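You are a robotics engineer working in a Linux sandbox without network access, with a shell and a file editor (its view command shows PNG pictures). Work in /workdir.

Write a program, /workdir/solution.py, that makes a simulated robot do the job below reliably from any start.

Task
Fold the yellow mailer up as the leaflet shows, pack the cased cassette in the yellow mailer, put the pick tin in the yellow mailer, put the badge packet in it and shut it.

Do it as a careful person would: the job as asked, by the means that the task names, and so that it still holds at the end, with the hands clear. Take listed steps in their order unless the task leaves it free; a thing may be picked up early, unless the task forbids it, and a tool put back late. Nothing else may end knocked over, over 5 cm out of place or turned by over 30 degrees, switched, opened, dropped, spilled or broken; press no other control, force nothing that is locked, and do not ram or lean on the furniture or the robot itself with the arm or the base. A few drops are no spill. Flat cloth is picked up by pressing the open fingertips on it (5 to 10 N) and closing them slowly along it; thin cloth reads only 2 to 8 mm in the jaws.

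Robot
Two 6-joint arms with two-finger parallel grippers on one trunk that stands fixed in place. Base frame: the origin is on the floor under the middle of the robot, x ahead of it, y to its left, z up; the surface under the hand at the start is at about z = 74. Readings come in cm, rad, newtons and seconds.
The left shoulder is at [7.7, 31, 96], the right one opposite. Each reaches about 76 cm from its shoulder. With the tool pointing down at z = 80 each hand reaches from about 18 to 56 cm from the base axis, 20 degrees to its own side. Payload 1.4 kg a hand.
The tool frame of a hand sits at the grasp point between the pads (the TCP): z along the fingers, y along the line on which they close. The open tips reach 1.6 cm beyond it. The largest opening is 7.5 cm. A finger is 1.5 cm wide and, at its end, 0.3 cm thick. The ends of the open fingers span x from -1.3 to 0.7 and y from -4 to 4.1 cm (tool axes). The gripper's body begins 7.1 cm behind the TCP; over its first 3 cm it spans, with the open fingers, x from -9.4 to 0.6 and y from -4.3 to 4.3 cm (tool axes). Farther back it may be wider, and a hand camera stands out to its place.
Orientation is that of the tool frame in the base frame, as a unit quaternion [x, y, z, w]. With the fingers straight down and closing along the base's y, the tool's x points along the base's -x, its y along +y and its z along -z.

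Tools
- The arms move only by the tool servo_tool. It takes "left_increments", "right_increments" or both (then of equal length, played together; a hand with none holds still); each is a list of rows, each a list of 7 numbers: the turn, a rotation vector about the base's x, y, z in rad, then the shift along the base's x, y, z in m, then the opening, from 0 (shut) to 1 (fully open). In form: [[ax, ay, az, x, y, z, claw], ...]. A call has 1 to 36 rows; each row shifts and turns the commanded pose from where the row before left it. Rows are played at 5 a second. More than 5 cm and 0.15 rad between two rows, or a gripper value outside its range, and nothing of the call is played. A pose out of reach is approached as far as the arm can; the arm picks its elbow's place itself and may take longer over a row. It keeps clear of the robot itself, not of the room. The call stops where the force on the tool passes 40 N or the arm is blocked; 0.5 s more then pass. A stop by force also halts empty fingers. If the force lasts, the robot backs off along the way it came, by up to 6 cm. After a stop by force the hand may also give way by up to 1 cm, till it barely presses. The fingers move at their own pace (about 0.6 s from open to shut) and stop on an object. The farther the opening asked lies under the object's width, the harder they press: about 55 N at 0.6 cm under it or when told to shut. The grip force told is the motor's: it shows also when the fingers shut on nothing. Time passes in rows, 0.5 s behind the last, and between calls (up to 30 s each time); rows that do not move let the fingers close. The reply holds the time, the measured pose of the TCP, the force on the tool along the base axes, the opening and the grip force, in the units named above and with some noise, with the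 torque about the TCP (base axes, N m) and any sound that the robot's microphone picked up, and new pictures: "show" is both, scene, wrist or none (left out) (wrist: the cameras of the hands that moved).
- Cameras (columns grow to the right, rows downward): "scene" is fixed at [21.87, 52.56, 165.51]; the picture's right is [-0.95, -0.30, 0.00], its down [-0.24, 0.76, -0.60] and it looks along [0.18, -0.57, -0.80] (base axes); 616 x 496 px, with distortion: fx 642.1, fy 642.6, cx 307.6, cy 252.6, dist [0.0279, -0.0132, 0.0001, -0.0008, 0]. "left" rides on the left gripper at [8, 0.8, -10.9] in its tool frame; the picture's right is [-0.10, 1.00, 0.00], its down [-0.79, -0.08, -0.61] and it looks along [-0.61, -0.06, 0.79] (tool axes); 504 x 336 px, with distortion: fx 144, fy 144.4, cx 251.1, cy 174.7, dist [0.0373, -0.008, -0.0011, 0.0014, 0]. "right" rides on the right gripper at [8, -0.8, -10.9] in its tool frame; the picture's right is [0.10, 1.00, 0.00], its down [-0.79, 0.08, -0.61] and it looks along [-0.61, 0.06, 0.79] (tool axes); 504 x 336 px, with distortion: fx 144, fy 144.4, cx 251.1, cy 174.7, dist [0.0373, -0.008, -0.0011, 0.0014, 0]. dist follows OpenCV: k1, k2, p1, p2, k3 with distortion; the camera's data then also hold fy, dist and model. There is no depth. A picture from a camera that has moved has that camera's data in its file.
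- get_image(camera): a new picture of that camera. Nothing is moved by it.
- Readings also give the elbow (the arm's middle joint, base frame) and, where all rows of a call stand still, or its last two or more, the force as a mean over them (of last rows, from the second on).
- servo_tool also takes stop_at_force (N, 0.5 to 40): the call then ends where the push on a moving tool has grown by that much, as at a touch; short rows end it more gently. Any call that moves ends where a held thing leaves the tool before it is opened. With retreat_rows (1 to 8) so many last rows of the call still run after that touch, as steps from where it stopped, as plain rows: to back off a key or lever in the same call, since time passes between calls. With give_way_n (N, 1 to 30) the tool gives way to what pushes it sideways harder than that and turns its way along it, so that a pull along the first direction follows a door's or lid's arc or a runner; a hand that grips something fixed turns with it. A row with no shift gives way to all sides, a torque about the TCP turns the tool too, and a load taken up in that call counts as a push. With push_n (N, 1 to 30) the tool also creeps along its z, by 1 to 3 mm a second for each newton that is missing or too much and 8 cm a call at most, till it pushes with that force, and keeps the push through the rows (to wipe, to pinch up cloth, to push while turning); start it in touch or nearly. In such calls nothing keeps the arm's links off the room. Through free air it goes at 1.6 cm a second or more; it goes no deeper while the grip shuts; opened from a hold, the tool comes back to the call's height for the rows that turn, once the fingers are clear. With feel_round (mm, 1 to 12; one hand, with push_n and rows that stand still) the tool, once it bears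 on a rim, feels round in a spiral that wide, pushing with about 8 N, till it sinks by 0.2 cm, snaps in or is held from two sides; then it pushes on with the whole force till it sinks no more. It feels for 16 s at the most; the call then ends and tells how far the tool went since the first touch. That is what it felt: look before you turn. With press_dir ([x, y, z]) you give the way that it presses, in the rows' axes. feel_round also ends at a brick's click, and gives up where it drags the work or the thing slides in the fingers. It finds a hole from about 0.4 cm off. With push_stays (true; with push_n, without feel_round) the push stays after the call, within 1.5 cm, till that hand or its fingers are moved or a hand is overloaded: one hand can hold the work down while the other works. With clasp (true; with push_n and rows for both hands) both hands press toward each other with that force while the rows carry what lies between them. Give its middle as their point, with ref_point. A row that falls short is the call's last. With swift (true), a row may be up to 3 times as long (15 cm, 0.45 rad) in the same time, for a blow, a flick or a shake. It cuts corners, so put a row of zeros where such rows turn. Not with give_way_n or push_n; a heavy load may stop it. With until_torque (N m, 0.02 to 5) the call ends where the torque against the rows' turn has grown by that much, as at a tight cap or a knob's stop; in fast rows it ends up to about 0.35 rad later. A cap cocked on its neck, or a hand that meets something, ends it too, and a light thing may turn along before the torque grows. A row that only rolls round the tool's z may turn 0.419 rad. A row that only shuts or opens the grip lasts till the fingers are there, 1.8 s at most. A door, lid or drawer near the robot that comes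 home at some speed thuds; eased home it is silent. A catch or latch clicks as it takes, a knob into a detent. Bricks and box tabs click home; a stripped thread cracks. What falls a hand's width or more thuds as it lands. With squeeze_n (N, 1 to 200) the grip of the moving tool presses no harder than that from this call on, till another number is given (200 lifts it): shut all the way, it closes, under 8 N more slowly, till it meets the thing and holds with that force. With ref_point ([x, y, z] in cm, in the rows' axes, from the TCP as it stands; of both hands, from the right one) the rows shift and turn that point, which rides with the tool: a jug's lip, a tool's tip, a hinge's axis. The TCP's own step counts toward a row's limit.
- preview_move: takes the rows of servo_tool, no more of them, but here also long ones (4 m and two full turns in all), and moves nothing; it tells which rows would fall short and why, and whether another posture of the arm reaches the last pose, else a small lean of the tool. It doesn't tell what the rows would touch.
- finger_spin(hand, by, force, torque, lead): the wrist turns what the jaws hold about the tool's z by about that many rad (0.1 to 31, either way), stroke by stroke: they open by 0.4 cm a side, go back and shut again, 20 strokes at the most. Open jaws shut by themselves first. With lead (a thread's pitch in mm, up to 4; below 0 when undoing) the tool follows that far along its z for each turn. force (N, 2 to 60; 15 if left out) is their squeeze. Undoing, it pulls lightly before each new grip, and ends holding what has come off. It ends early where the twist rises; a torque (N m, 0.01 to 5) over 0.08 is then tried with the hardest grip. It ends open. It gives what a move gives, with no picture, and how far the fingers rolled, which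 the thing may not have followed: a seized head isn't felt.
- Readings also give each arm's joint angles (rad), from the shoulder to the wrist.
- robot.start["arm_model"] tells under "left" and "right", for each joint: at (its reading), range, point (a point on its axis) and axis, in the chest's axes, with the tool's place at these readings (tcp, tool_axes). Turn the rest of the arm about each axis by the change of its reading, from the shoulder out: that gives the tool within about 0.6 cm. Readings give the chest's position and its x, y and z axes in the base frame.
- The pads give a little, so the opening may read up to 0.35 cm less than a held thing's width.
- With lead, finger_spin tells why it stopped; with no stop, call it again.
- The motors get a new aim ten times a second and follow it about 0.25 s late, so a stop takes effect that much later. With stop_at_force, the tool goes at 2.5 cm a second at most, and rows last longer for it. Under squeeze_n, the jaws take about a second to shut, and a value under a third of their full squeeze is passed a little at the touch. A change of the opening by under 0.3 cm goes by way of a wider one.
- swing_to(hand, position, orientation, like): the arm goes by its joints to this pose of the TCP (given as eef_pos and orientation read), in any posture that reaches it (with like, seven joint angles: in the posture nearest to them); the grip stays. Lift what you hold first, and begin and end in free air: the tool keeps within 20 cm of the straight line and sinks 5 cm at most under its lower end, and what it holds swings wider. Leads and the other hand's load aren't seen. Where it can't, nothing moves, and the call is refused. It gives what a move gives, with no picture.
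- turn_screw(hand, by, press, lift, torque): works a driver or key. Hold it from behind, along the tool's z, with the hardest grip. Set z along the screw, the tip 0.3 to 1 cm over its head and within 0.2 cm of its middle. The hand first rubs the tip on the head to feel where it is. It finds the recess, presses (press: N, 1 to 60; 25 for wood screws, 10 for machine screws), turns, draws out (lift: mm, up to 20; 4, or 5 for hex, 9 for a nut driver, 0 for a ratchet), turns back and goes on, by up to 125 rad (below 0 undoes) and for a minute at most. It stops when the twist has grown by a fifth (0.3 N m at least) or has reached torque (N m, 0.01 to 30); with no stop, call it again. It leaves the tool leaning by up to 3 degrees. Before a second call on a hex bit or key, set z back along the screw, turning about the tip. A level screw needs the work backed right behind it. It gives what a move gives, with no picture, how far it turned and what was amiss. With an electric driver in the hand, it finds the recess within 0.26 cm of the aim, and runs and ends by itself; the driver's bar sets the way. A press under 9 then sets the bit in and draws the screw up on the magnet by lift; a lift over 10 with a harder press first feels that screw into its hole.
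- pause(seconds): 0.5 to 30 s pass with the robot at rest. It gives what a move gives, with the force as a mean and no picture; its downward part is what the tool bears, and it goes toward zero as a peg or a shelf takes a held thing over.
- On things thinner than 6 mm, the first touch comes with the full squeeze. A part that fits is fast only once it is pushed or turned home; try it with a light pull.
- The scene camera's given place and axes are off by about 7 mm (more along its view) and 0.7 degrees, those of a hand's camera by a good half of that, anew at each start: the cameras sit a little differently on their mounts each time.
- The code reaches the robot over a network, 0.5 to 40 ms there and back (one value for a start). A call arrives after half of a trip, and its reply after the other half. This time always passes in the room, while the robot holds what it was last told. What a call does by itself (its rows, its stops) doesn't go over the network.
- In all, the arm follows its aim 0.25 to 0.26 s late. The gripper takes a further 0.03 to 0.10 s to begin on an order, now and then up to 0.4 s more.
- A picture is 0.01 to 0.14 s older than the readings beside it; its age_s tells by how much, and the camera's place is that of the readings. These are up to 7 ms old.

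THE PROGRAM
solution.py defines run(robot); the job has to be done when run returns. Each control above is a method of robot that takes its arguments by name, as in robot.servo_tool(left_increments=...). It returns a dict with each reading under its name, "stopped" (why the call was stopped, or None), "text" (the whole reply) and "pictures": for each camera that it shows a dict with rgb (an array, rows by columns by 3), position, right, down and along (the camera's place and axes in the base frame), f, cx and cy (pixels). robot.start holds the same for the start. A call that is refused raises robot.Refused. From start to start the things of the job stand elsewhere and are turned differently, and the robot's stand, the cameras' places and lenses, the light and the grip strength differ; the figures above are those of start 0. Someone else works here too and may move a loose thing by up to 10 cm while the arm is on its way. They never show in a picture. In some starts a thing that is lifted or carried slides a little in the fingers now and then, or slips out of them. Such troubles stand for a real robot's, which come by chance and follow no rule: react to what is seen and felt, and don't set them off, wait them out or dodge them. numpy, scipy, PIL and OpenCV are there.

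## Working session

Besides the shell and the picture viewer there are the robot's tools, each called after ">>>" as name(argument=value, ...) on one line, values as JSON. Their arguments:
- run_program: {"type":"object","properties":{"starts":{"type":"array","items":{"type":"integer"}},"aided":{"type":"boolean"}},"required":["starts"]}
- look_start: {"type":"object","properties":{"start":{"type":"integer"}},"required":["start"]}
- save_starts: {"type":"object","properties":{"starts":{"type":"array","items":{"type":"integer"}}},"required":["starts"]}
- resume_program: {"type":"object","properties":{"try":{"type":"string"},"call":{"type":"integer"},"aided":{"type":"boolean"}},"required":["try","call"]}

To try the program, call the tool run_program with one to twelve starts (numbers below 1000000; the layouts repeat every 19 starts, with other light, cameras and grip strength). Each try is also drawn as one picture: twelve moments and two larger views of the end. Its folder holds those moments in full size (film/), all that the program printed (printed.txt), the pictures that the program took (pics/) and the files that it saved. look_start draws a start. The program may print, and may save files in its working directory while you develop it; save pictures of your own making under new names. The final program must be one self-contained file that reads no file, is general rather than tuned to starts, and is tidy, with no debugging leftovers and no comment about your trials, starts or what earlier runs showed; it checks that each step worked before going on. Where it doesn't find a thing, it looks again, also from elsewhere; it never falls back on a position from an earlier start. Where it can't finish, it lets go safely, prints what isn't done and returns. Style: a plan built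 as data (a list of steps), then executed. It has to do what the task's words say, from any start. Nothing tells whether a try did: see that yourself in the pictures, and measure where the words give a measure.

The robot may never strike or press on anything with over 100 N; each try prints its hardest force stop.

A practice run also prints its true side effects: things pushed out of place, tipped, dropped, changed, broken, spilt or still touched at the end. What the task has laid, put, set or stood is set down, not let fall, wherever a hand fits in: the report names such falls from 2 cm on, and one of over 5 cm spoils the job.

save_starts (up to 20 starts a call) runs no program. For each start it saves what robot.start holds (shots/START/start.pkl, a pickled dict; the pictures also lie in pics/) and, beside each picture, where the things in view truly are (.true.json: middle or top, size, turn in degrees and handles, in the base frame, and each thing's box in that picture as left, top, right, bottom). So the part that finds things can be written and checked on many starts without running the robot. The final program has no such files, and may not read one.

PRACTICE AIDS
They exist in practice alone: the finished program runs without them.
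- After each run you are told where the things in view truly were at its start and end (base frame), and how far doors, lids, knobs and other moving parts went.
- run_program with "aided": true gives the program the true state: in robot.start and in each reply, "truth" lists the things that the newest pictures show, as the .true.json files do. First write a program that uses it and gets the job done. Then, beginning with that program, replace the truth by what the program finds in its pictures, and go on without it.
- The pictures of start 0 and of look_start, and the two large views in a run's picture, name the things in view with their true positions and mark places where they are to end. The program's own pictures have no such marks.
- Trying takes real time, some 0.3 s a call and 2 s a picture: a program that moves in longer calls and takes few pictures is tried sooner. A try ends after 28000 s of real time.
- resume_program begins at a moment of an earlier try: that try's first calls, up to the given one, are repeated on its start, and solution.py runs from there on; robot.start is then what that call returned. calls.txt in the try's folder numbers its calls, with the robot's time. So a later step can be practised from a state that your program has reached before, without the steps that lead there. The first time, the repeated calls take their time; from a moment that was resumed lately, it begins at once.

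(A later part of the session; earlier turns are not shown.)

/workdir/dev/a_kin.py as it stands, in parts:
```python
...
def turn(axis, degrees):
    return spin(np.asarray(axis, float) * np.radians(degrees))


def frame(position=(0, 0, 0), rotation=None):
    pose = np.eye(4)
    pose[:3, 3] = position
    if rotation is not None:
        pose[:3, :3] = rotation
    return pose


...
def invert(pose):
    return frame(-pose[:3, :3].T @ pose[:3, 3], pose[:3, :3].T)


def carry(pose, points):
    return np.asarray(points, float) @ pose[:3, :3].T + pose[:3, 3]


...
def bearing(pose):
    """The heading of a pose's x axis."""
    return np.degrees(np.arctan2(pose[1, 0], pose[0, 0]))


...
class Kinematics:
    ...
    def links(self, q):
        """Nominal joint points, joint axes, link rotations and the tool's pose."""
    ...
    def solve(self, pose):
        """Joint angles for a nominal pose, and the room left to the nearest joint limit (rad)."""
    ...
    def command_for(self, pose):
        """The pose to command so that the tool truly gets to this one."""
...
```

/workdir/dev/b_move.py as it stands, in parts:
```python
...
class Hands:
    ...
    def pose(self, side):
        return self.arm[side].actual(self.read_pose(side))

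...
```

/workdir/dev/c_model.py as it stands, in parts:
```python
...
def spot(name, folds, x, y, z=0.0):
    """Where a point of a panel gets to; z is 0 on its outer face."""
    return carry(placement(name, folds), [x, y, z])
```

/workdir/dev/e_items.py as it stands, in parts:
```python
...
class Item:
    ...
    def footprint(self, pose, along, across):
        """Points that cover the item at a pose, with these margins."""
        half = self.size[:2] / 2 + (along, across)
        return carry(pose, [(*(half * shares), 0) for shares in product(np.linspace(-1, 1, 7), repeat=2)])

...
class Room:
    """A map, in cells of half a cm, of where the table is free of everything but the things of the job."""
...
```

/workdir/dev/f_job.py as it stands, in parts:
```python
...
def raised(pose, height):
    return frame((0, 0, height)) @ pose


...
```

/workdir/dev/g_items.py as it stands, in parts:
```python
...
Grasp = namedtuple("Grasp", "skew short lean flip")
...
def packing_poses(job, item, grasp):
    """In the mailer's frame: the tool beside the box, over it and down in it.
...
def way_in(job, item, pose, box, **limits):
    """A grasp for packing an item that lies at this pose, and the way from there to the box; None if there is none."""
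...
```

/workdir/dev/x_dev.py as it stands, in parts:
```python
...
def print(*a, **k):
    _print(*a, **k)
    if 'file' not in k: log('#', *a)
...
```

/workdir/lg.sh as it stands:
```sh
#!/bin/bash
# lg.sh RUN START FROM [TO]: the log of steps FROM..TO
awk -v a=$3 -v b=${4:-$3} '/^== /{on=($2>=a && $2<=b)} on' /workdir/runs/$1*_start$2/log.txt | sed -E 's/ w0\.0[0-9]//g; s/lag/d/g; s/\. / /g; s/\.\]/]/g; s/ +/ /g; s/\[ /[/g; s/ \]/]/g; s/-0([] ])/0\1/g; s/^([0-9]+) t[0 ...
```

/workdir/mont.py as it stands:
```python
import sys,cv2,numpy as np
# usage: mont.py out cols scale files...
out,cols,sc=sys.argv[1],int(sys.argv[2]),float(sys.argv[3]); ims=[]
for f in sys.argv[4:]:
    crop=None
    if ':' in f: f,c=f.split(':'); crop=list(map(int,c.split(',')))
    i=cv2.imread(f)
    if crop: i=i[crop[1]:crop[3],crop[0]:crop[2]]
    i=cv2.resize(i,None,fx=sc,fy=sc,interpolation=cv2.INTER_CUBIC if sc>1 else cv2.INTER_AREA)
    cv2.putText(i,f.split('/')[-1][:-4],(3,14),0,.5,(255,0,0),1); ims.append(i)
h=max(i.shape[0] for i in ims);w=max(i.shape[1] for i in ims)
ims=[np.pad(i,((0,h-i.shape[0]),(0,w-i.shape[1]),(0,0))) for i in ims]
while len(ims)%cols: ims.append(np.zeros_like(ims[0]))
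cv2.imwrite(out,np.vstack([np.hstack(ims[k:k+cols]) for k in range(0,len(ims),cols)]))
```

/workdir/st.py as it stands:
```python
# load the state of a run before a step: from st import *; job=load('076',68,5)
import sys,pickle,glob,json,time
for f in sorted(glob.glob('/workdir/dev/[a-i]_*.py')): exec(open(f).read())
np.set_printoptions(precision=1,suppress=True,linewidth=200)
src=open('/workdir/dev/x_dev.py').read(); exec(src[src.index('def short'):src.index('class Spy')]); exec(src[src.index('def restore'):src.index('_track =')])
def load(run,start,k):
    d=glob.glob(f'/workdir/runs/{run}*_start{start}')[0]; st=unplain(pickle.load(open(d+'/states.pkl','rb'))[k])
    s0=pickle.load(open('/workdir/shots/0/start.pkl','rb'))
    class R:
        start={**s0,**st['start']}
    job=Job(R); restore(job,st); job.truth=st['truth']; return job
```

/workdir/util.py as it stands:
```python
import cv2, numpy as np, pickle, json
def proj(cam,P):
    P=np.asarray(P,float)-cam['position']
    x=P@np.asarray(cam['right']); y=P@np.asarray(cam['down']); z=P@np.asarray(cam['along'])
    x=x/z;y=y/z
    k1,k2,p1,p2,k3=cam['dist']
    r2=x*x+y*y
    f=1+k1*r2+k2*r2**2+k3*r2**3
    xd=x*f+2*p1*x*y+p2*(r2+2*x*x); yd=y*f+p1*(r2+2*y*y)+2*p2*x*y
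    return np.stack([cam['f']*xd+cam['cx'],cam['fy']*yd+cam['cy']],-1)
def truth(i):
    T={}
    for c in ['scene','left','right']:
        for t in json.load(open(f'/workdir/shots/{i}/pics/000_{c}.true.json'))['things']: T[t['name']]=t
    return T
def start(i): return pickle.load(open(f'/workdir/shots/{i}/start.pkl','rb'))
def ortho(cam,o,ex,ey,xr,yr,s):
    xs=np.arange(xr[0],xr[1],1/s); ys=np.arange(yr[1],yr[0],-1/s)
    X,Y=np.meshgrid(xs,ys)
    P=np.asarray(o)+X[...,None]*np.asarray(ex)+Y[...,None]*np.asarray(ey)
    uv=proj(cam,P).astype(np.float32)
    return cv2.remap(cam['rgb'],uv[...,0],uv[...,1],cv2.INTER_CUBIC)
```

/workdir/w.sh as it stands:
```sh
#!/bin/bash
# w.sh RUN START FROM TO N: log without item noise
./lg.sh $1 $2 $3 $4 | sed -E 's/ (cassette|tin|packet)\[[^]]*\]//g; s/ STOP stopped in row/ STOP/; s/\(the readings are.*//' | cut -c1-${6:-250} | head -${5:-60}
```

View /workdir/v.png

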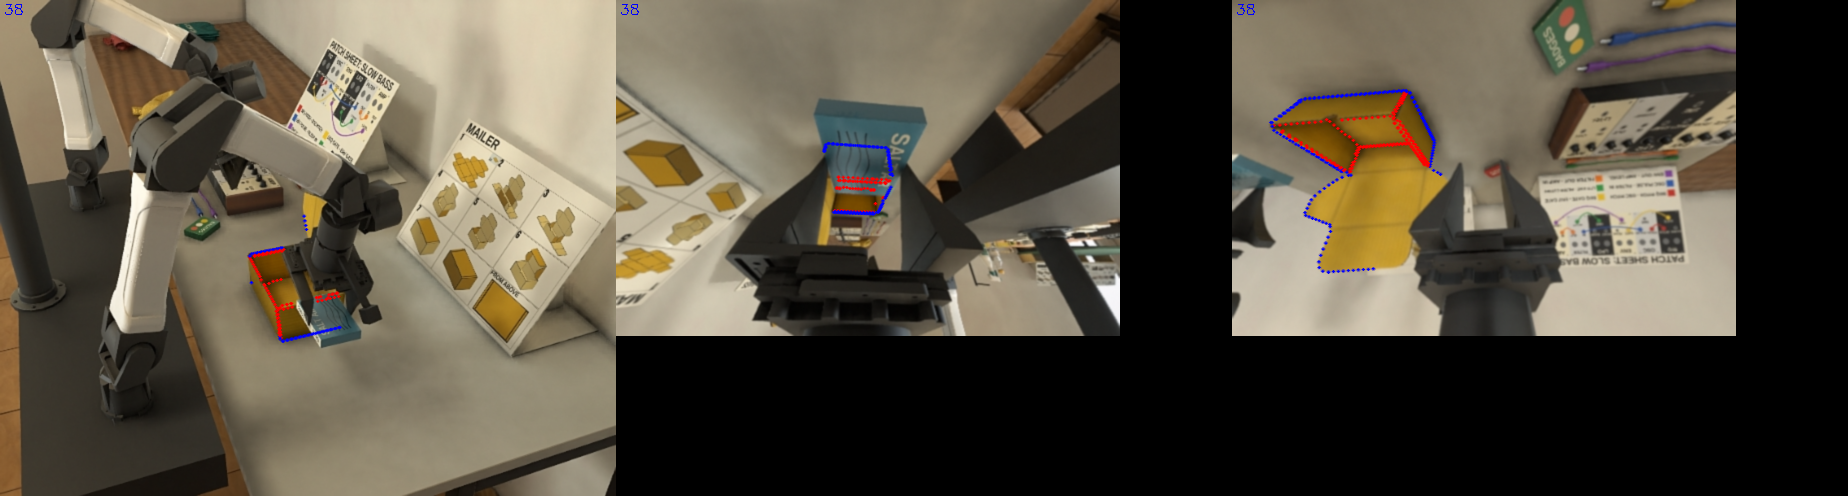

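```bash
cd /workdir && cat > t40.py <<'E'
exec(open('st.py').read())
job=load('077',76,18)
it=job.items['cased cassette']; arm=job.hands.arm['right']
for size in it.sizes:
    it.size=np.array(size)
    for lean in (-20,-10,0,10,20,30):
        _,above,tool=packing_poses(job,it,Grasp(0,0,lean,0))
        for name,p in (('down',tool),('+6',raised(tool,6))):
            P=job.mailer.pose@p
            q,room=arm.solve(arm.command_for(P)); joints,axes=arm.links(q)[:2]
            motor=joints[4]+6.5*np.sign(arm.axes[4,0])*axes[4]
            inv=invert(job.mailer.pose)
            print(size[2],lean,name,'room',round(room,2),'j3',carry(inv,joints[3]),'j4',carry(inv,joints[4]),'motor',carry(inv,motor))
print(job.folds)
print(spot('tuck',job.folds,0,31.55))
E
python3 t40.py
```

```text
6.9 -20 down room -0.11 j3 [-12.    2.3  28.3] j4 [-13.7   4.   20.3] motor [-18.4   8.4  19.1]
6.9 -20 +6 room -0.25 j3 [-11.2   1.6  34.1] j4 [-12.9   3.4  26.1] motor [-17.5   7.8  24.8]
6.9 -10 down room 0.33 j3 [-8.4  1.6 29.9] j4 [-10.8   4.2  22.3] motor [-15.4   8.8  22. ]
6.9 -10 +6 room 0.12 j3 [-8.3  1.6 35.9] j4 [-10.7   4.2  28.3] motor [-15.3   8.8  28. ]
6.9 0 down room 0.57 j3 [-4.6  0.9 30.8] j4 [-7.5  4.3 23.7] motor [-11.9   9.1  24.2]
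6.9 0 +6 room 0.37 j3 [-4.5  0.9 36.9] j4 [-7.4  4.3 29.8] motor [-11.8   9.1  30.3]
6.9 10 down room 0.77 j3 [-0.8  0.2 31.1] j4 [-4.1  4.4 24.6] motor [-8.1  9.3 25.8]
6.9 10 +6 room 0.58 j3 [-0.7  0.3 37.1] j4 [-4.   4.4 30.6] motor [-8.   9.4 31.8]
6.9 20 down room 0.95 j3 [ 2.8 -0.3 30.8] j4 [-0.5  4.5 24.8] motor [-4.1  9.6 26.6]
6.9 20 +6 room 0.76 j3 [ 2.9 -0.3 36.8] j4 [-0.4  4.5 30.8] motor [-4.   9.6 32.6]
6.9 30 down room 1.07 j3 [ 6.3 -0.7 29.8] j4 [ 3.   4.7 24.3] motor [-0.2  9.9 26.7]
6.9 30 +6 room 0.93 j3 [ 6.3 -0.7 35.8] j4 [ 3.1  4.7 30.4] motor [-0.1  9.9 32.7]
1.7 -20 down room 0.05 j3 [-12.5   1.   24.4] j4 [-13.9   2.3  16.2] motor [-18.5   6.5  14.5]
1.7 -20 +6 room -0.13 j3 [-12.4   1.   30.4] j4 [-13.7   2.4  22.3] motor [-18.4   6.6  20.5]
1.7 -10 down room 0.38 j3 [-8.8  0.5 26. ] j4 [-10.9   2.6  18.1] motor [-15.5   7.1  17.3]
1.7 -10 +6 room 0.21 j3 [-8.7  0.5 32. ] j4 [-10.8   2.6  24.1] motor [-15.4   7.1  23.3]
1.7 0 down room 0.62 j3 [-5.  -0.1 26.8] j4 [-7.6  2.8 19.4] motor [-12.1   7.6  19.4]
1.7 0 +6 room 0.45 j3 [-4.9 -0.1 32.9] j4 [-7.5  2.9 25.4] motor [-12.    7.6  25.4]
1.7 10 down room 0.82 j3 [-1.2 -0.6 27.3] j4 [-4.2  3.  20.4] motor [-8.3  8.  21.1]
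1.7 10 +6 room 0.64 j3 [-1.1 -0.6 33.3] j4 [-4.1  3.  26.4] motor [-8.2  8.  27.1]
1.7 20 down room 1.0 j3 [ 2.5 -1.2 27.1] j4 [-0.6  3.2 20.7] motor [-4.4  8.3 22. ]
1.7 20 +6 room 0.82 j3 [ 2.6 -1.2 33.1] j4 [-0.6  3.2 26.7] motor [-4.3  8.3 28. ]
1.7 30 down room 1.09 j3 [ 6.  -1.7 26.3] j4 [ 2.8  3.3 20.4] motor [-0.5  8.5 22.3]
1.7 30 +6 room 0.99 j3 [ 6.1 -1.7 32.3] j4 [ 2.9  3.3 26.4] motor [-0.4  8.6 28.3]
{'base': -0.0038446695016290553, 'front wall': 85.29206059637293, 'back wall': 84.04261968892747, 'lid': 0.2585310072394558, 'tuck': 0.4991553138419645, 'right front ear': 89.99882841463881, 'right back ear': 89.99819428192605, 'right outer wall': 89.95472378985487, 'right wall top': 89.99265010698207, 'right inner wall': 89.992666644699, 'right lid wing': -0.2567205312460403, 'left front ear': 89.99797105857841, 'left back ear': 89.99796894235193, 'left outer wall': 89.96962997434598, 'left wall top': 89.97700536898468, 'left inner wall': 89.97760323498302, 'left lid wing': -0.5529257012254991}
[ 0.   8.6 25.7]
```

```bash
cd /workdir && cat > t40.py <<'E'
exec(open('st.py').read())
import subprocess
for run,s,k in [('076',66,16),('076',69,16),('077',76,18),('077',78,18),('077',84,18),('077',87,18),('077',90,18),('077',92,18)]:
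    job=load(run,s,k); it=job.items['cased cassette']
    if s==76: it.size=np.array(it.sizes[1]); it.pose=frame((44.8,-35.5,74.8),turn(Z,7))
    w=way_in(job,it,it.pose,job.box); print(run,s,it.pose[:3,3],round(bearing(it.pose)),w and w[0])
    out=subprocess.run(f"./lg.sh {run} {s} {k} {k} | grep -E '[0-9]+>13(27|2[0-9]) |lower' | head -4 | cut -c1-150",shell=True,capture_output=True,text=True).stdout; print(out)
E
python3 t40.py
```

```text
076 66 [ 35.5 -46.5  77.5] 4 Grasp(skew=0, short=0, lean=0, flip=0)
365 1360>1329 R[-0.1 -2.2 11.8] d[0.1 0.2 0.2] F[-2 2 0] w3.95

076 69 [ 53.  -33.2  77.5] 19 Grasp(skew=0, short=0, lean=10, flip=0)
366 1360>1329 R[-0.2 -2 11.6] d[0.2 0 0.4] F[-1 2 0] w3.96

077 76 [ 44.8 -35.5  74.8] 7 Grasp(skew=0, short=0, lean=20, flip=0)
422 1415>1324 R[0 -0.2 10.9] d[-0.1 0.2 0] F[2 -3 0] w6.82 g21 cassette[39.8 -3.4 84.8 91 1]
423 1415>1327 R[-1.3 1.7 6.9] d[1.1 -1.7 -2] F[-2 2 2] w6.82 g22 cassette[41.7 -2 80.8 91 4]
425 1341>1324 R[31.9 5.1 4.5] d[0.1 0 0] F[-1 -5 1] w6.82 g21 cassette[44.7 -35 78.7 9 1]
426 1341>1327 R[31.9 5 4.5] d[0.1 0.1 0] F[-1 0 0] w6.82 g21

077 78 [ 48.8 -37.7  77.5] 100 Grasp(skew=0, short=0, lean=0, flip=0)
403 1415>1324 R[0.1 0.9 14.6] d[-0.1 0 0.1] F[5 -4 -3] w1.67 g22 cassette[40.9 -2.8 87.4 91 85]
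404 1415>1327 R[-0.1 3.1 8.8] d[0.1 0.1 -0.1] F[0 -3 0] w1.67 g22 cassette[42.9 -2.6 81.5 91 86]
405 1415>1327 R[-0.3 3.3 6.9] d[0.3 -0.1 -0.2] F[0 0 0] w1.67 g22 cassette[43 -2.4 79.7 90 85]
406 1415>1327 R[-0.2 3.2 5.1] d[0.1 0.1 -0.5] F[-3 2 0] w1.67 g22 cassette[42.9 -2.6 77.8 91 85]

077 84 [ 50.3 -29.   77.5] 61 Grasp(skew=0, short=0, lean=10, flip=0)
470 1415>1324 R[-0.2 0.6 14.5] d[0.2 0.3 0.2] F[4 -5 -2] w1.66 g23 cassette[41.5 -2.7 87.7 90 85]
471 1415>1327 R[-0.1 2.9 8.7] d[0.1 0.3 0] F[0 -2 0] w1.66 g23 cassette[43.6 -2.6 81.8 90 85]
472 1415>1327 R[-1 3.9 7.6] d[0.9 -0.6 -0.9] F[-1 2 1] w1.66 g24 cassette[44.6 -1.8 80.7 90 83]
473 1415>1327 R[-0.7 3.6 4.9] d[0.6 -0.2 -0.2] F[1 -1 0] w1.66 g23 cassette[44.2 -2.1 78 90 84]

077 87 [ 50.2 -32.9  77.5] 42 Grasp(skew=0, short=0, lean=10, flip=0)
450 1415>1324 R[0.1 0.8 14.4] d[-0.2 0.1 0.3] F[3 -3 -2] w1.67 g24 cassette[39.9 -3 86.9 90 85]
451 1415>1327 R[-0.1 3 8.7] d[0.1 0.3 0] F[-1 1 -1] w1.67 g24 cassette[42 -2.8 80.8 90 85]
452 1415>1327 R[-0.9 3.9 7.8] d[0.8 -0.6 -1] F[0 0 0] w1.67 g24 cassette[43 -1.9 79.9 90 83]
453 1415>1327 R[-0.7 3.7 5.8] d[0.6 -0.4 -1] F[-1 1 4] w1.67 g24 | lid=-6 cassette[42.7 -2.2 77.9 90 84]

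077 90 [ 45.7 -43.1  77.5] 1 Grasp(skew=0, short=0, lean=0, flip=0)
385 1415>1324 R[-0.1 1 14.7] d[0.1 -0.1 0] F[7 -8 -3] w1.68 g25 cassette[41.1 -3 87.3 91 86]
386 1415>1327 R[-0.1 3.2 8.7] d[0.1 0.1 0] F[1 -1 0] w1.68 g25 cassette[43 -2.9 81.3 91 86]
387 1415>1327 R[-0.3 3.4 6.9] d[0.3 -0.1 -0.2] F[0 0 0] w1.68 g25 cassette[43.2 -2.8 79.5 91 86]
388 1415>1327 R[-0.4 3.4 5.2] d[0.3 -0.1 -0.5] F[0 -1 3] w1.68 g25 M[40.1 -2.8 74.1 -92 0] cassette[43.2 -2.8 77.8 91 86]

077 92 [ 40.8 -48.8  77.5] 3 Grasp(skew=0, short=0, lean=0, flip=0)
387 1415>1324 R[-0.1 0.9 14.6] d[0 0 0.1] F[7 -6 -2] w1.66 g26 cassette[41.5 -2.5 87.7 90 85]
388 1415>1327 R[0 3.2 8.8] d[0 0.1 -0.1] F[-6 4 0] w1.66 g26 cassette[43.5 -2.6 81.8 90 86]
389 1415>1327 R[-0.2 3.3 6.9] d[0.1 0 -0.2] F[0 1 0] w1.66 g25 cassette[43.7 -2.4 80 90 86]
390 1415>1327 R[-0.2 3.3 4.8] d[0.1 0 -0.1] F[0 1 0] w1.66 g25 cassette[43.6 -2.5 77.9 90 86]
```

```bash
cd /workdir && cat dev/x_prev.py; head -c 1800 runs/078_start0/printed.txt; echo; echo ----; head -c 1500 runs/080_start0/printed.txt; cat dry.py; cat dr.sh
```

```text
def run(robot):
    job = Job(robot); H = job.hands
    job.folds.update({"back wall": 42, "right back ear": 90})
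    def ear(lean, along=10.9, out=12.5):
        return with_back_wall(job, put(spot("right back ear", job.folds, out, along, CARD / 2), attitude(90, lean, 90), depth=0.9), 93)
    def left(lean, fwd, y):
        x, _, z = np.array([9.5, 0, 7.6]) + turn(Y, lean) @ [-4.6, 0, -4.9]
        return put((-x, y, z), turn(Y, -lean) @ attitude(90, fwd, 90), -2.3)
    for x, mid, rl in [(36, -10, 0), (36, -4, 0), (36, 2, 0), (39, 2, 0), (39, 2, 8), (39, 2, -10), (39, -4, 0), (39, -4, 8)]:
        job.mailer.pose = raised(squared(x, mid), 2)
        try:
            job.move({"left": [(raised(left(15, 30, 0.5), 3), 4.6)], "right": [(ear(rl), 0)]})
        except Trouble as e:
            print(x, mid, rl, e); continue
        out = []
        for fwd, y in [(30, 0.5), (22, -1), (26, 0.5), (36, 1.5)]:
            leans = list(range(0, -40, -2))
            poses = [H.command["left"]] + [job.mailer.pose @ left(l, fwd, y) for l in leans]
            t = robot.preview_move(left_increments=[[*map(float, np.r_[gap(a, b)[3:], gap(a, b)[:3] / 100, 0.6])] for a, b in zip(poses, poses[1:])])["text"]
            m = re.search(r"row (\d+): ([^;]*)", t)
            out.append(f"{fwd}:{leans[int(m[1]) - 1]} {m[2][:9]}" if m else f"{fwd}:ok")
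        print(x, mid, rl, *out)
    print(t[:700])
every row is in reach
(48, 4.5, 7) (48, 4.5, 7) ['every row is in reach', (102, 'the arm would meet the other arm')]
(48, 4.5, 7) (60, 4.5, 7) ['every row is in reach', (70, 'joint 4 at its end (1 is at the sh')]
(48, 4.5, 7) (70, 4.5, 7) ['every row is in reach', (70, 'joint 4 at its end (1 is at the sh')]
(48, 4.5, 7) (80, 4.5, 7) ['every row is in reach', (70, 'joint 4 at its end (1 is at the sh')]
(60, 4.5, 7) (48, 4.5, 7) [(100, 'the arm would meet the other arm'), (70, 'joint 4 at its end (1 is at the sh')]
(70, 4.5, 7) (48, 4.5, 7) ['every row is in reach', (70, 'joint 4 at its end (1 is at the sh')]
(48, 4.5, 8) (60, 4.5, 6) ['every row is in reach', (70, 'joint 4 at its end (1 is at the sh')]
(48, 4.5, 8) (70, 4.5, 6) ['every row is in reach', (70, 'joint 4 at its end (1 is at the sh')]
(48, 4.5, 7) (48, 2, 7) ['every row is in reach', 'every row is in reach']
(55, 2.5, 7.5) (55, 5.2, 6.5) ['every row is in reach', (70, 'joint 4 at its end (1 is at the sh')]
(60, 4.5, 7) (60, 4.5, 7) ['every row is in reach', (70, 'joint 4 at its end (1 is at the sh')]
(40, 4.5, 7) (60, 4.5, 6) [(104, 'the arm would meet the other arm'), (70, 'joint 4 at its end (1 is at the sh')]

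----
36 -10 0 30:-18 the arm w 22:-20 the arm w 26:-20 the arm w 36:-18 the arm w
36 -4 0 30:-18 the arm w 22:-22 the arm w 26:-24 the arm w 36:-14 the arm w
36 2 0 30:-18 the arm w 22:-22 the arm w 26:-24 the arm w 36:-14 the arm w
39 2 0 30:-22 the arm w 22:-24 the arm w 26:-26 the arm w 36:-18 the arm w
39 2 8 30:-28 the arm w 22:-28 the arm w 26:-28 the arm w 36:-30 the arm w
39 2 -10 30:-10 the arm w 22:-14 the arm w 26:-14 the arm w 36:-10 the arm w
39 -4 0 30:-22 the arm w 22:-24 the arm w 26:-24 the arm w 36:-20 the arm w
39 -4 8 30:-26 the arm w 22:-26 the arm w 26:-28 the arm w 36:-26 the arm w
left hand would fall short: row 14, 15, 16, 17, 18, 19, 20 (row 14: the arm would meet the other arm; short by 0.3 cm and 0.07 rad; no clear posture reaches the last pose from here; it does with the tool turned by [-0.209, 0.087, -0.122] rad about the base axes)
# dry run of the plan against a robot that just follows its commands
import time,pickle,sys,glob
for f in sorted(glob.glob('/workdir/dev/[a-i]_*.py')): exec(open(f).read())
from util import truth
np.set_printoptions(precision=1,suppress=True,linewidth=200)
src=open('/workdir/dev/x_dev.py').read(); exec(src[src.index('def short'):src.index('class Spy')])
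class Robot:
    class Refused(Exception): pass
    def __init__(s,i):
        s.start=pickle.load(open(f'/workdir/shots/{i}/start.pkl','rb')); s.tr=truth(i); s.rows=0; s.i=i
        s.T={h:frame(s.start[h+'_eef_pos'],Rotation.from_quat(s.start[h+'_orientation']).as_matrix()) for h in SIDES}; s.w={h:7.5 for h in SIDES}; s.notes={}
    def reply(s):
        r={'stopped':None,'text':'heard: click'}
        for h,T in s.T.items():
            r[h+'_eef_pos']=T[:3,3]; r[h+'_orientation']=Rotation.from_matrix(T[:3,:3]).as_quat(); r[h+'_force']=[0,0,27]; r[h+'_gripper_width']=s.w[h]
        return r
    def note(s,k,v):
        k=(s.step,k); s.notes[k]=min(v,s.notes.get(k,v))
    def servo_tool(s,**k):
        for n in range(max(len(k.get(h+'_increments',[])) for h in SIDES)):
            s.rows+=1
            for h in SIDES:
                if h+'_increments' not in k: continue
                row=k[h+'_increments'][n]; assert np.linalg.norm(row[:3])<0.15 and np.linalg.norm(row[3:6])<0.05,row
                T=s.T[h].copy(); T[:3,:3]=spin(row[:3])@T[:3,:3]; T[:3,3]+=100*np.array(row[3:6]); s.T[h]=T; s.w[h]=row[6]*7.5
                q=carry(T,Hands.CORNERS); d=np.maximum(q[:,0]-16,np.maximum(q[:,2]-86.3,abs(q[:,1])-42)).min()
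                if d<0.7: s.note('plate '+h[0],d)
                if q[:,2].min()<74.5: s.note('table '+h[0],q[:,2].min()-74)
                room=s.H.arm[h].solve(T)[1]
                if room<0.04: s.note('room '+h[0],room*100)
            a,b=(carry(s.T[h],BODY[:,:3]) for h in SIDES); d=(np.linalg.norm(a[:,None]-b,axis=2)-BODY[:,3:]-BODY[:,3]).min()
            if d<1: s.note('hands',d)
        return s.reply()
    def pause(s,**k): return s.reply()
BODY=beads(((-4.4,0,-11,3.2),(-4.4,0,-24,4.0)),((0,0,-11,0.8),(8,0,-11,1.6)),*[((x,-3,-8.5,1.7),(x,3,-8.5,1.7)) for x in(-0.8,-4.4,-8)])
def survey_(job):
    r=job.robot; tr=r.tr; m=job.mailer; V=[m.view(c,p) for c,p in r.start['pictures'].items()]
    t=tr['yellow mailer']; m.pose=frame([*t['centre'][:2],TABLE],turn(Z,t['yaw']))
    for n,it in job.items.items(): it.pose=frame(tr[n]['centre'],turn(Z,tr[n]['yaw']))
    V=[m.view(c,p) for c,p in r.start['pictures'].items()]; job.room=Room(V,m,job.items.values()); job.views=lambda *a:V
    real=[f for f in sorted(glob.glob('/workdir/runs/07[7-9]_start*/states.pkl')+glob.glob('/workdir/runs/0[89]*_start*/states.pkl')+glob.glob('/workdir/runs/1*_start*/states.pkl')) if int(f.split('_start')[1].split('/')[0])%19==r.i%19]
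    for f in real[::-1]:
        S=pickle.load(open(f,'rb'))
        if 0 in S and 1 in S:
            st=unplain(S[1]); vars(job.room).update(st['room']); job.room.free=np.unpackbits(np.frombuffer(st['room']['free'],np.uint8)).reshape(Room.SHAPE)>0; r.log+='real '; break
    t0=time.time(); job.stand_by()
def look(job,doubt=1):
    for k,v in job.unsure.items():
        if v==(0,60): job.folds[k]+=10
    job.unsure={}; return [0]
Job.look=look; Job.check_hold=lambda *a:0; Item.search=lambda *a:1; Item.fit=lambda s,v,p:(1,p); find=lambda *a:0
import traceback
old=set_down
def set_down(job,item,tool):
    job.robot.log+=f' [{job.robot.step}{item.name.split()[1][:3]} {job.hands.aim[item.side][:2,3].round()}->{tool[:2,3].round()} lean {np.degrees(np.arccos(-tool[2,2])):.0f}]'
    old(job,item,tool)
_dn=draw_near
def draw_near(job,item):
    _dn(job,item); job.robot.log+=f' DRAW{item.pose[:2,3].round()}'; item.pose=frame(-6*unit((item.pose[:3,3]-[6,30,0])*(1,1,0)))@item.pose
Item.area_in_box=lambda *a:9
_wr=Job.way_round
def wr(job,side,a,b,box):
    w=_wr(job,side,a,b,box); c=sys._getframe(1).f_code.co_name
    if c=='travel' and w is None: job.robot.log+=f' NOWAY{job.robot.step}'
    return w
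Job.way_round=wr
for i in map(int,sys.argv[1:]) if sys.argv[1:] else range(19):
    r=Robot(i); job=Job(r); r.H=job.hands; r.log=''
    for n,st in enumerate(PLAN):
        r.step=n
        if n==5: job.mailer.pose=frame([*np.random.uniform(-2,2,2),0])@flat_place(job,job.middle)@frame(rotation=turn(Z,np.random.uniform(-6,6)))
        try:
            (survey_ if n==0 else st.act)(job,*st.arguments)
            if n==2: r.log+=f' mid {job.middle}'
            if n in (1,8,10,11) and not st.check(job,*st.arguments): r.log+=f' again{n}'; st.act(job,*st.arguments)
        except Trouble as e:
            r.log+=f' FAIL {n} {e} {[(a.name,a.lineno) for a in traceback.extract_tb(e.__traceback__)[1:3]]}'; break
    print(i,'x',job.room and job.room.near,r.rows,r.log,' '.join(f'{k[0]}:{k[1]} {v:.1f}' for k,v in r.notes.items()))
#!/bin/bash
cd /workdir; python3 dry.py 0 2 4 6 8 10 12 14 16 18 > /tmp/d1.txt 2>&1 & python3 dry.py 1 3 5 7 9 11 13 15 17 > /tmp/d2.txt 2>&1; wait
cat /tmp/d1.txt /tmp/d2.txt | sed -E 's/\.( |\])/\1/g; s/\[ /[/g; s/  +/ /g; s/ lean 0//g' | sort -n | cut -c1-300
```

```bash
cd /workdir && ./lg.sh 077 80 20 20 | cut -c1-200 | head -40; ls runs/077_start80/film; cat > t41.py <<'E'
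exec(open('st.py').read())
job=load('077',80,20)
im=np.dstack([job.room.free*200]*3).astype(np.uint8)
it=job.items['badge packet']; 
def dot(p,c):
    i,j=np.round((p[:2]-Room.CORNER)/0.5).astype(int); im[i,j]=c
for p in it.footprint(it.pose,0,0): dot(p,(0,150,0))
for p in it.footprint(frame((35.7,25.5,74.8),turn(Z,float(sys.argv[1]))),0,0): dot(p,(0,0,255))
im=cv2.resize(im[::-1,::-1],None,fx=3,fy=3,interpolation=cv2.INTER_NEAREST); cv2.imwrite('/tmp/map.png',im)
E
python3 t41.py 0
```

```text
== 20 pack the badge packet call 466 t 664
 SEARCH badge packet pics..166 0.85 [34.2 26.1 74.8 2.1] size[7 5 1.6] err[-1.5 0.6 0 0.1]
469 1305>984 L[-28.8 -6 7.5] d[-0.2 0 -0.1] F[0 -1 -1] w7.48
 FIT badge packet pics..167 0.92 [34.3 25.9 74.8 2.9] size[7 5 1.6] err[-1.4 0.4 0 0.9]
471 1409>1314 L[-28.5 -6 6.6] d[-0.2 0 -0.1] F[-1 0 2] w7.48
472 1409>1315 L[-28.8 -6.4 5.2] d[0 0.4 -4.8] F[1 -2 3] w7.48 STOP stopped in row 4 (left hand): the force on the tool passed its lim
473 259>2133 R[21 -5.4 17] d[0 0 0] F[0 -1 0] w3.97
474 259>2133 L[-28.7 -5.9 5.3] d[0 0 0] F[0 -1 0] w7.48
# Trouble (pack the badge packet): the arms stopped in row 4 (left hand): the force on the tool passed its limit at 51 N (the readings are from after the stop); the commanded pose is now the measured 
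475 2035>2024 R[21 -5.4 17] d[0 0 0] F[0 0 0] w4.95
476 2035>2024 L[-28.7 -5.9 5.3] d[0 0 0] F[1 0 0] w7.48
477 2035>2026 L[-28.5 -7.5 8.9] d[0 0.2 0.2] F[-1 0 -2] w7.48
478 2027>1038 R[21.1 -5.4 17] d[0.1 -0.2 0.1] F[-1 1 0] w3.95 L[-21 -6.3 17] d[0.1 0 0] F[0 0 0] w3.99
479 259>2133 R[21.1 -5.4 17.1] d[0.1 -0.1 0] F[0 1 1] w3.95
480 259>2133 L[-20.8 -6.3 17] d[0 0 0] F[-1 -2 -1] w3.99
 LOOK43 pics..170 ok 0.83/927 0.4s M[39.8 -3 73.7 -91] err[-1.1 0.5 0] 
# Not yet done: pack the badge packet.
 SEARCH badge packet pics..172 0.84 [34.2 26.1 74.8 2.1] size[7 5 1.6] err[-1.5 0.6 0 0.1]
486 1305>984 L[-29 -6 8] d[0 -0.1 -0.3] F[0 -1 1] w7.47
 FIT badge packet pics..173 0.91 [34.3 26.1 74.8 3.6] size[7 5 1.6] err[-1.4 0.6 0 1.6]
488 1409>1314 L[-29.1 -6.1 6.9] d[0.1 0 -0.2] F[1 -2 1] w7.47
489 1409>1315 L[-29.1 -6 5.7] d[0.1 0 -5] F[1 0 1] w7.47 STOP stopped in row 3 (left hand): the force on the tool passed its lim
490 259>2133 R[21 -5.4 17.3] d[0 0 0] F[1 -1 -1] w3.95
491 259>2133 L[-29.2 -6.1 5.7] d[0 0 0] F[0 0 0] w7.47
# Trouble (pack the badge packet): the arms stopped in row 3 (left hand): the force on the tool passed its limit at 40 N (the readings are from after the stop); the commanded pose is now the measured 
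492 2035>2024 R[21 -5.4 17.3] d[0 0 0] F[0 1 -1] w4.96
493 2035>2024 L[-29.1 -6.1 5.7] d[0 0 0] F[0 1 0] w7.47
494 2035>2026 L[-29.1 -7.5 9.2] d[0.1 0.1 0.2] F[0 0 -1] w7.47
495 2027>1038 R[21 -5.5 17.3] d[0 -0.1 0.1] F[0 1 1] w3.96 L[-21 -6.4 17.1] d[0 0.1 0] F[-2 -2 -2] w3.95
496 259>2133 R[21 -5.5 17.3] d[0 -0.1 0] F[-1 1 0] w3.96
497 259>2133 L[-21 -6.4 17.1] d[0.1 0.1 0] F[0 0 -1] w3.95
 LOOK44 pics..176 ok 0.83/922 0.4s M[39.9 -3 73.7 -91] err[-1 0.5 0] 
# Not yet done: pack the badge packet.
 SEARCH badge packet pics..178 0.84 [34.2 26 74.8 -178.4] size[7 5 1.6] err[-1.5 0.5 0 -0.4]
503 1305>984 L[-29 -5.9 7.8] d[0.1 -0.2 -0.2] F[0 -1 1] w7.46
 FIT badge packet pics..179 0.93 [34.3 26 74.8 -177.7] size[7 5 1.6] err[-1.4 0.5 0 0.3]
505 1409>1314 L[-29.1 -5.9 6.9] d[0.1 -0.2 -0.2] F[0 0 2] w7.46
506 1409>1315 L[-29.2 -6.4 5.5] d[0.2 0.3 -4.9] F[1 0 2] w7.46 STOP stopped in row 4 (left hand): the force on the tool passed its lim
507 259>2133 R[21 -5.4 17.3] d[0 0 0] F[0 0 0] w3.96
508 259>2133 L[-29.1 -5.7 5.6] d[0 0 0] F[1 0 0] w7.46
00_0s.png
01_94s.png
02_194s.png
03_330s.png
04_388s.png
05_490s.png
06_595s.png
07_634s.png
08_664s.png
09_693s.png
10_723s.png
11_751s.png
```

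```bash
cd /workdir && d=runs/077_start80; n=$(ls $d/pics | grep left.png | sort -n | tail -2 | head -1); f=$(ls $d/pics | grep -E 'png' | sort -n | tail -8 | tr '\n' ' '); echo $f; python3 mont.py v.png 3 1.0 $(ls $d/pics/*_left.png | sort -t/ -k4 -n | tail -2) /tmp/map.png
```

```text
575_right.png 576_left.png 577_scene.png 578_left.png 580_left.png 591_scene.png 592_right.png 593_left.png
```

View /workdir/v.png

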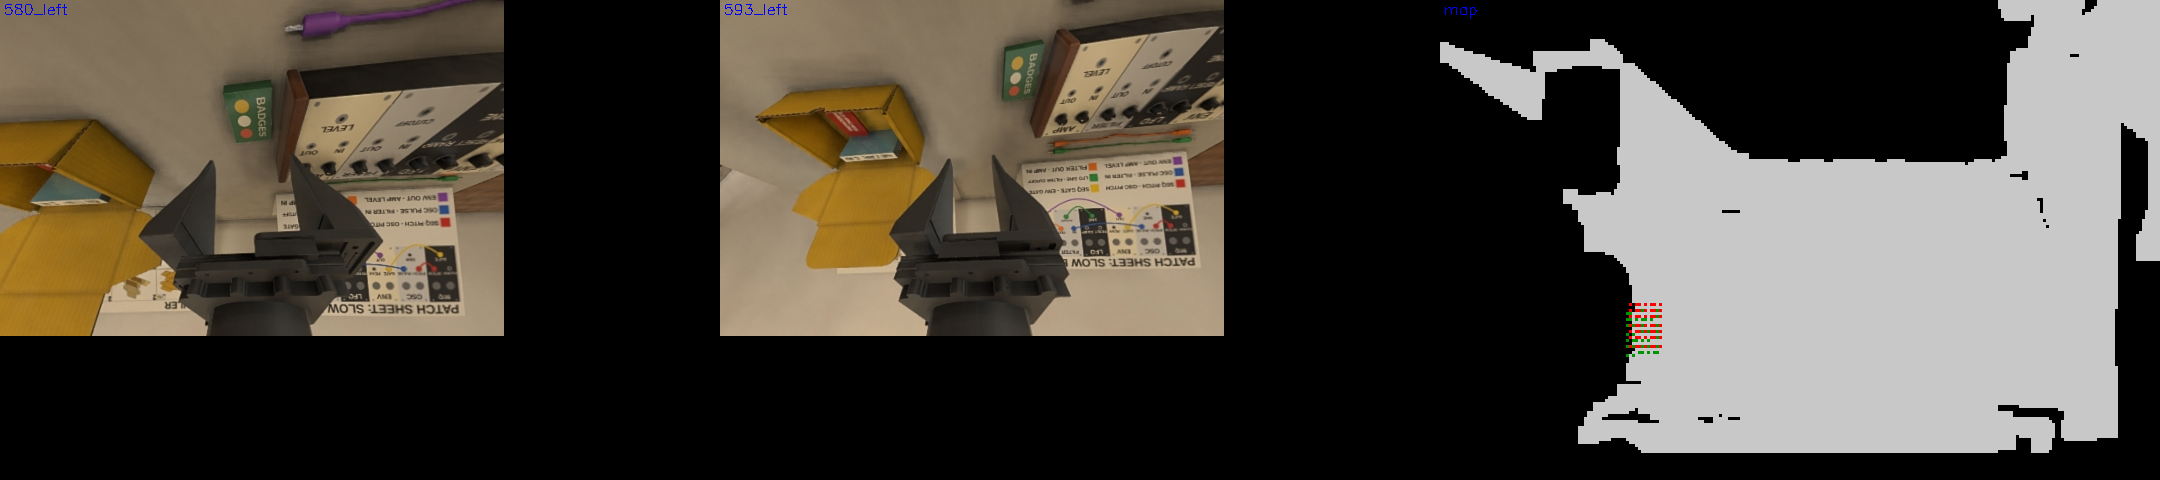

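```bash
cd /workdir && ./w.sh 077 87 12 12 22 220; echo; ./w.sh 077 80 12 12 14 220 | tail -7; echo; ./w.sh 077 78 12 12 14 220 | tail -8
```

```text
== 12 stand the front wall up call 239 t 326
240 1584 R[13.8 0 13.8] d[0.2 0.1 0.2] F[-1 3 1] w3.02 L[-11.9 -9.9 13.1] d[0 -0.1 -0.1] F[-1 -3 0] w4.00
241 1585 L[-8.4 -12 5.7] d[-0.1 0 -0.1] F[0 -1 2] w4.00
 LOOK20 pics..90 ok 0.80/764 0.7s M[40.4 -4.1 73.9 -89.7] err[0.6 0 0.3] 
245 1589 L[-5 -10.1 2.6] d[0 0.1 0.1] F[-2 0 2] w4.00
246 1591 L[-4.6 -8.3 4.7] d[-0.4 -0.4 -0.6] F[0 -2 0] w0.25 | fw=56 M[40.2 -4.5 74.4 -90 2]
247 1595 L[-4.6 -7 4.6] d[-0.5 -1.1 -0.9] F[1 2 1] w0.25 | fw=121 bw=38 M[36.2 -4.8 74.3 -90 1]
 LOOK21 pics..93 ok 0.83/658 1.1s M[36.9 -4.8 74 -90.6] err[0.7 0 -0.6] fw=120(121)
251 1600>1004 R[4.7 3.3 1.7] d[-0.1 -0.2 -0.2] F[3 -4 2] w1.48
252 1600>1005 R[4.5 3.2 0.3] d[0.1 -0.2 -3.6] F[4 -5 18] w1.47
253 1602 L[-4.9 -1.9 4] d[-0.1 3.8 -2.4] F[-1 -1 2] w3.57 | bw=30 STOP 9 (right hand): the force on the tool passed its li
254 259>2133 R[4.7 2.9 0.5] d[-0.1 0.1 0.1] F[0 0 0] w1.48 | fw=90 bw=33 M[39.7 -5 74.2 -97 0]
255 259>2133 L[-4.9 -1.5 3.8] d[0 0.1 -0.1] F[0 1 -1] w3.78 | fw=85 M[40.2 -5.1 74.2 -97 0]
# Trouble (stand the front wall up): the arms stopped in row 9 (right hand): the force on the tool passed its limit at 40 N 
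256 2035>2024 R[4.8 2.9 0.5] d[-0.1 0 0] F[0 0 -1] w3.01
257 2035>2026 R[5 2.2 4] d[-0.3 0 0.4] F[0 -1 -1] w3.01
258 2035>2024 L[-4.9 -1.5 3.8] d[0 0 0] F[0 -1 0] w4.77 | fw=79
259 2035>2026 L[-7.5 -0.7 6.3] d[0 0.1 0.5] F[0 0 0] w4.77 | fw=73 M[40.4 -4.8 74.6 -98 5]
260 2027>1038 R[20.6 -2.4 16.5] d[0 -0.2 0.1] F[-1 1 0] w3.99 L[-21.3 -3.2 17.3] d[-0.1 0.1 0.2] F[-1 1 -1] w3.95 M[40.4 -4.8 74.2 -98 0]
261 259>2133 R[20.6 -2.5 16.6] d[0 -0.1 0] F[0 1 0] w3.99
262 259>2133 L[-21.3 -3.1 17.4] d[0 0 0.2] F[0 1 -1] w3.95
 LOOK22 pics..96 ok 0.89/745 1.3s M[41 -4.7 73.9 -98.7] err[0.6 0.1 -0.7] fw=72(73)

 LOOK21 pics..95 ok 0.83/676 1.0s M[36.7 -6.8 74 -90.4] err[-1.1 0.3 0.6] fw=120(121)
249 1600>1004 R[4.6 3.1 1.7] d[0 0 -0.2] F[2 -5 2] w1.49
250 1600>1005 R[4.5 3 -0.1] d[0.1 0 -3.2] F[2 -7 19] w1.49
251 1602 L[-5.1 -1.4 3.8] d[0.2 3.3 -2.1] F[0 1 2] w3.79 g2 | fw=125 bw=30 STOP 9 (right hand): the force on the tool passed its li
252 259>2133 R[4.5 3 0.4] d[0 0 0] F[0 0 1] w1.49
253 259>2133 L[-5.1 -1.9 4.1] d[0 0.6 -0.3] F[-1 -3 1] w3.80 | fw=106 M[38.8 -7.1 74.2 -93 0]
# Trouble (stand the front wall up): the arms stopped in row 9 (right hand): the force on the tool passed its limit at 40 N 

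244 1595 L[-4.7 -5.4 4.4] d[-0.5 -1 -0.8] F[-1 -6 3] w0.24 | fw=121 M[38.4 -6.2 74.4 -90 1]
 LOOK19 pics..95 ok 0.84/662 1.1s M[38.5 -6.8 74 -90] err[0.1 -0.6 0] fw=120(121)
248 1600>1004 R[4.5 3.2 1.9] d[0.1 -0.2 -0.4] F[1 -2 1] w1.48
249 1600>1005 R[4.3 3.4 0.1] d[0.3 -0.3 -3.4] F[1 -2 16] w1.47
250 1602 L[-5.1 -0.5 3.1] d[0.2 2.5 -1.5] F[-1 3 7] w3.88 g3 | rfe=-6 fw=138 bw=30 lfe=-6
251 1604 L[-5.1 -0.3 2.8] d[0.2 2.8 -2.6] F[-6 -6 12] w3.89 g4 | rfe=-15 fw=142 lfe=-15
252 1605>271 | rfe=-21 lfe=-21
253 1607 L[-8 -5.7 9.8] d[-0.1 -0.3 0.3] F[2 2 -1] w3.82 | rfe=-9 fw=86 lfe=-9
```

```bash
cd /workdir && ./w.sh 077 76 9 9 14 250; echo; ./w.sh 077 87 9 9 14 220; echo; ./w.sh 077 84 10 10 24 220
```

```text
== 9 crease the front wall call 162 t 228
163 1553>1486 R[9 9.5 11.6] d[0 -0.1 -0.1] F[2 -3 -1] w3.01
 LOOK12 pics..68 ok 0.73/553 0.7s M[38.3 0 73.9 -89.7] err[0.2 -0.4 -0.7] 
167 1553>1488 R[8.9 9.5 4.7] d[0.1 0 -0.2] F[-2 3 1] w3.01
168 1553>1489 R[8.9 9.5 4.7] d[0.1 0 -0.2] F[0 0 -1] w0.20
169 1554>944 L[-16.6 -1.7 10] d[0.1 0 0.5] F[-1 0 -3] w7.50
170 1555 L[-6.8 -7.7 1.5] d[-0.1 0.1 0] F[-3 -3 3]
171 1556 L[-6.9 -7.6 0.3] d[-0.1 -0.1 -2.1] F[-6 -7 21]
172 1559 R[9.7 -4.4 15.7] d[-0.6 -1 0.3] F[-3 7 0] w0.20 | rbe=85 bw=28 fw=58 lid=-10 M[34.3 -0.5 79.4 -96 58] !right hand out of reach, row 16 (row 16: the arm would meet the robot's body; short by 0.4
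# Trouble (crease the front wall): the arms fell short with the right hand.
173 2035>2024 R[9.9 -4.3 15.6] d[-0.2 -0.1 0.2] F[1 0 0] w3.00 | bw=16 fw=0 lbe=83 M[37.2 -1 74.2 -96 0]
174 2035>2024 L[-6 -7.2 0.6] d[-0.4 -0.3 -0.3] F[1 2 2] w3.02 | fw=4 M[36.6 -0.9 74.1 -93 0]
175 2035>2026 L[-7.8 -7.6 3.7] d[0 0 0.4] F[4 2 -4] w3.02 | fw=11
176 2027>1038 R[20.3 -4.9 17.3] d[0.7 0.5 -0.3] F[0 -1 0] w4.01 L[-20.8 -4.2 16.8] d[-0.1 -0.1 0.3] F[0 0 0] w4.00

== 9 crease the front wall call 167 t 231
168 1553>1486 R[9 9.2 11.8] d[0.1 0.1 -0.3] F[-4 8 1] w3.01
 LOOK12 pics..66 ok 0.83/497 0.8s M[38.1 -3.7 74 -90] err[0.6 0.2 0] 
172 1553>1488 R[9 9.3 4.8] d[0 0 -0.3] F[-2 2 1] w3.01
173 1553>1489 R[9.1 9.3 4.6] d[0 0.1 -0.1] F[0 0 0] w0.19
174 1554>944 L[-16.5 -1.5 10.3] d[0.3 -0.1 0.2] F[4 2 -2] w7.50
175 1555 L[-7.1 -7.4 1.7] d[0.1 -0.2 -0.2] F[-1 1 3]
176 1556 L[-7 -7.4 0.3] d[0.1 -0.2 -2.1] F[-4 -4 17]
177 1559 R[9 -1.5 15] d[0 -2.8 0.7] F[2 -1 0] | fw=6 bw=16 M[37.1 -4.5 74.1 -92 0] STOP 15 (right hand): the held thing left the tool; the 
178 259>2133 R[9 -1.5 15] d[0 0 0] F[0 -1 1]
179 259>2133 L[-6.8 -7.4 0.6] d[0 0 0] F[0 0 -1]
# Trouble (crease the front wall): the arms stopped in row 15 (right hand): the held thing left the tool; the commanded pose is now the measured one.
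180 2035>2024 R[9 -1.5 15] d[0 0 0] F[0 0 0] w3.01
181 2035>2024 L[-6.8 -7.4 0.6] d[0 0 0] F[0 -1 0] w3.01 M[36.2 -4.2 74.1 -90 0]

== 10 bend the back wall further call 245 t 307
246 1519>1486 R[8.9 10.7 11] d[0.2 -0.1 -0.3] F[2 -3 -1] w3.02
 LOOK25 pics..99 ok 0.79/436 0.8s M[39.6 2.5 73.8 -91] err[-1 -0.1 0] 
250 1519>1488 R[9.1 10.1 4.6] d[0 0 -0.5] F[-2 4 2] w3.02
251 1519>1489 R[9.1 10.1 4.4] d[0 0 -0.3] F[0 0 0] w0.22 | rbe=90
252 1520>944 L[-16.4 -2 10.3] d[0.1 0 0.3] F[1 0 -5] w7.47
253 1528 R[9.4 2 6.7] d[0.1 -0.5 -0.6] F[0 1 2] w0.22 | bw=64 rbe=86 M[38.1 2.8 74.5 -94 3]
254 1530 R[9.4 4.5 5.6] d[0.1 -0.1 -0.1] F[4 -6 0] w0.22 | bw=36 M[36.9 2.6 74.1 -91 0]
255 1532 R[9.4 4.7 5.5] d[0.1 -0.1 -0.1] F[4 -7 2] w0.22 | rbe=89
256 1476>1004 L[-16.3 -1.7 1.8] d[-0.1 -0.2 -0.3] F[0 0 3] w7.47
257 1476>1005 L[-16.5 -2 0.9] d[0 0 -2.9] F[1 -1 5] w7.47 STOP 6 (left hand): the force on the tool passed its lim
258 259>2133 R[8.8 8.7 5.3] d[0.1 0 0] F[1 0 0] w0.22
259 259>2133 L[-16.5 -2 0.9] d[0 0 -0.1] F[1 1 -2] w7.47
# Trouble (bend the back wall further): the arms stopped in row 6 (left hand): the force on the tool passed its limit at 40 N 
260 2035>2024 R[8.9 8.7 5.3] d[0 0 0] F[0 1 -1] w2.99 | bw=26
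261 2035>2026 R[8.8 7 8.6] d[0.1 -0.3 0.2] F[0 2 -1] w2.99
262 2035>2024 L[-16.5 -2 0.9] d[0 0 0] F[-1 0 1] w7.47
263 2035>2026 L[-16.5 -3.6 4.6] d[0.1 -0.1 0] F[2 3 -3] w7.47
264 2027>1038 R[21 -1.1 17] d[0 -0.4 0] F[-3 5 2] w4.03 L[-21 -1.6 16.9] d[0 0.1 0.1] F[0 -4 -2] w3.93
265 259>2133 R[21 -1.2 17] d[0 -0.2 0] F[0 1 0] w4.03
266 259>2133 L[-21 -1.4 17] d[0 0 0] F[-1 -2 -2] w3.93
 LOOK26 pics..102 ok 0.78/710 1.2s M[35.8 2.2 74 -91.2] err[-1 -0.3 -0.2] bw=25(26)
# Not yet done: bend the back wall further.
270 1519>1486 R[9.2 9.3 12.1] d[-0.1 -0.3 -0.3] F[0 1 0] w2.98
```

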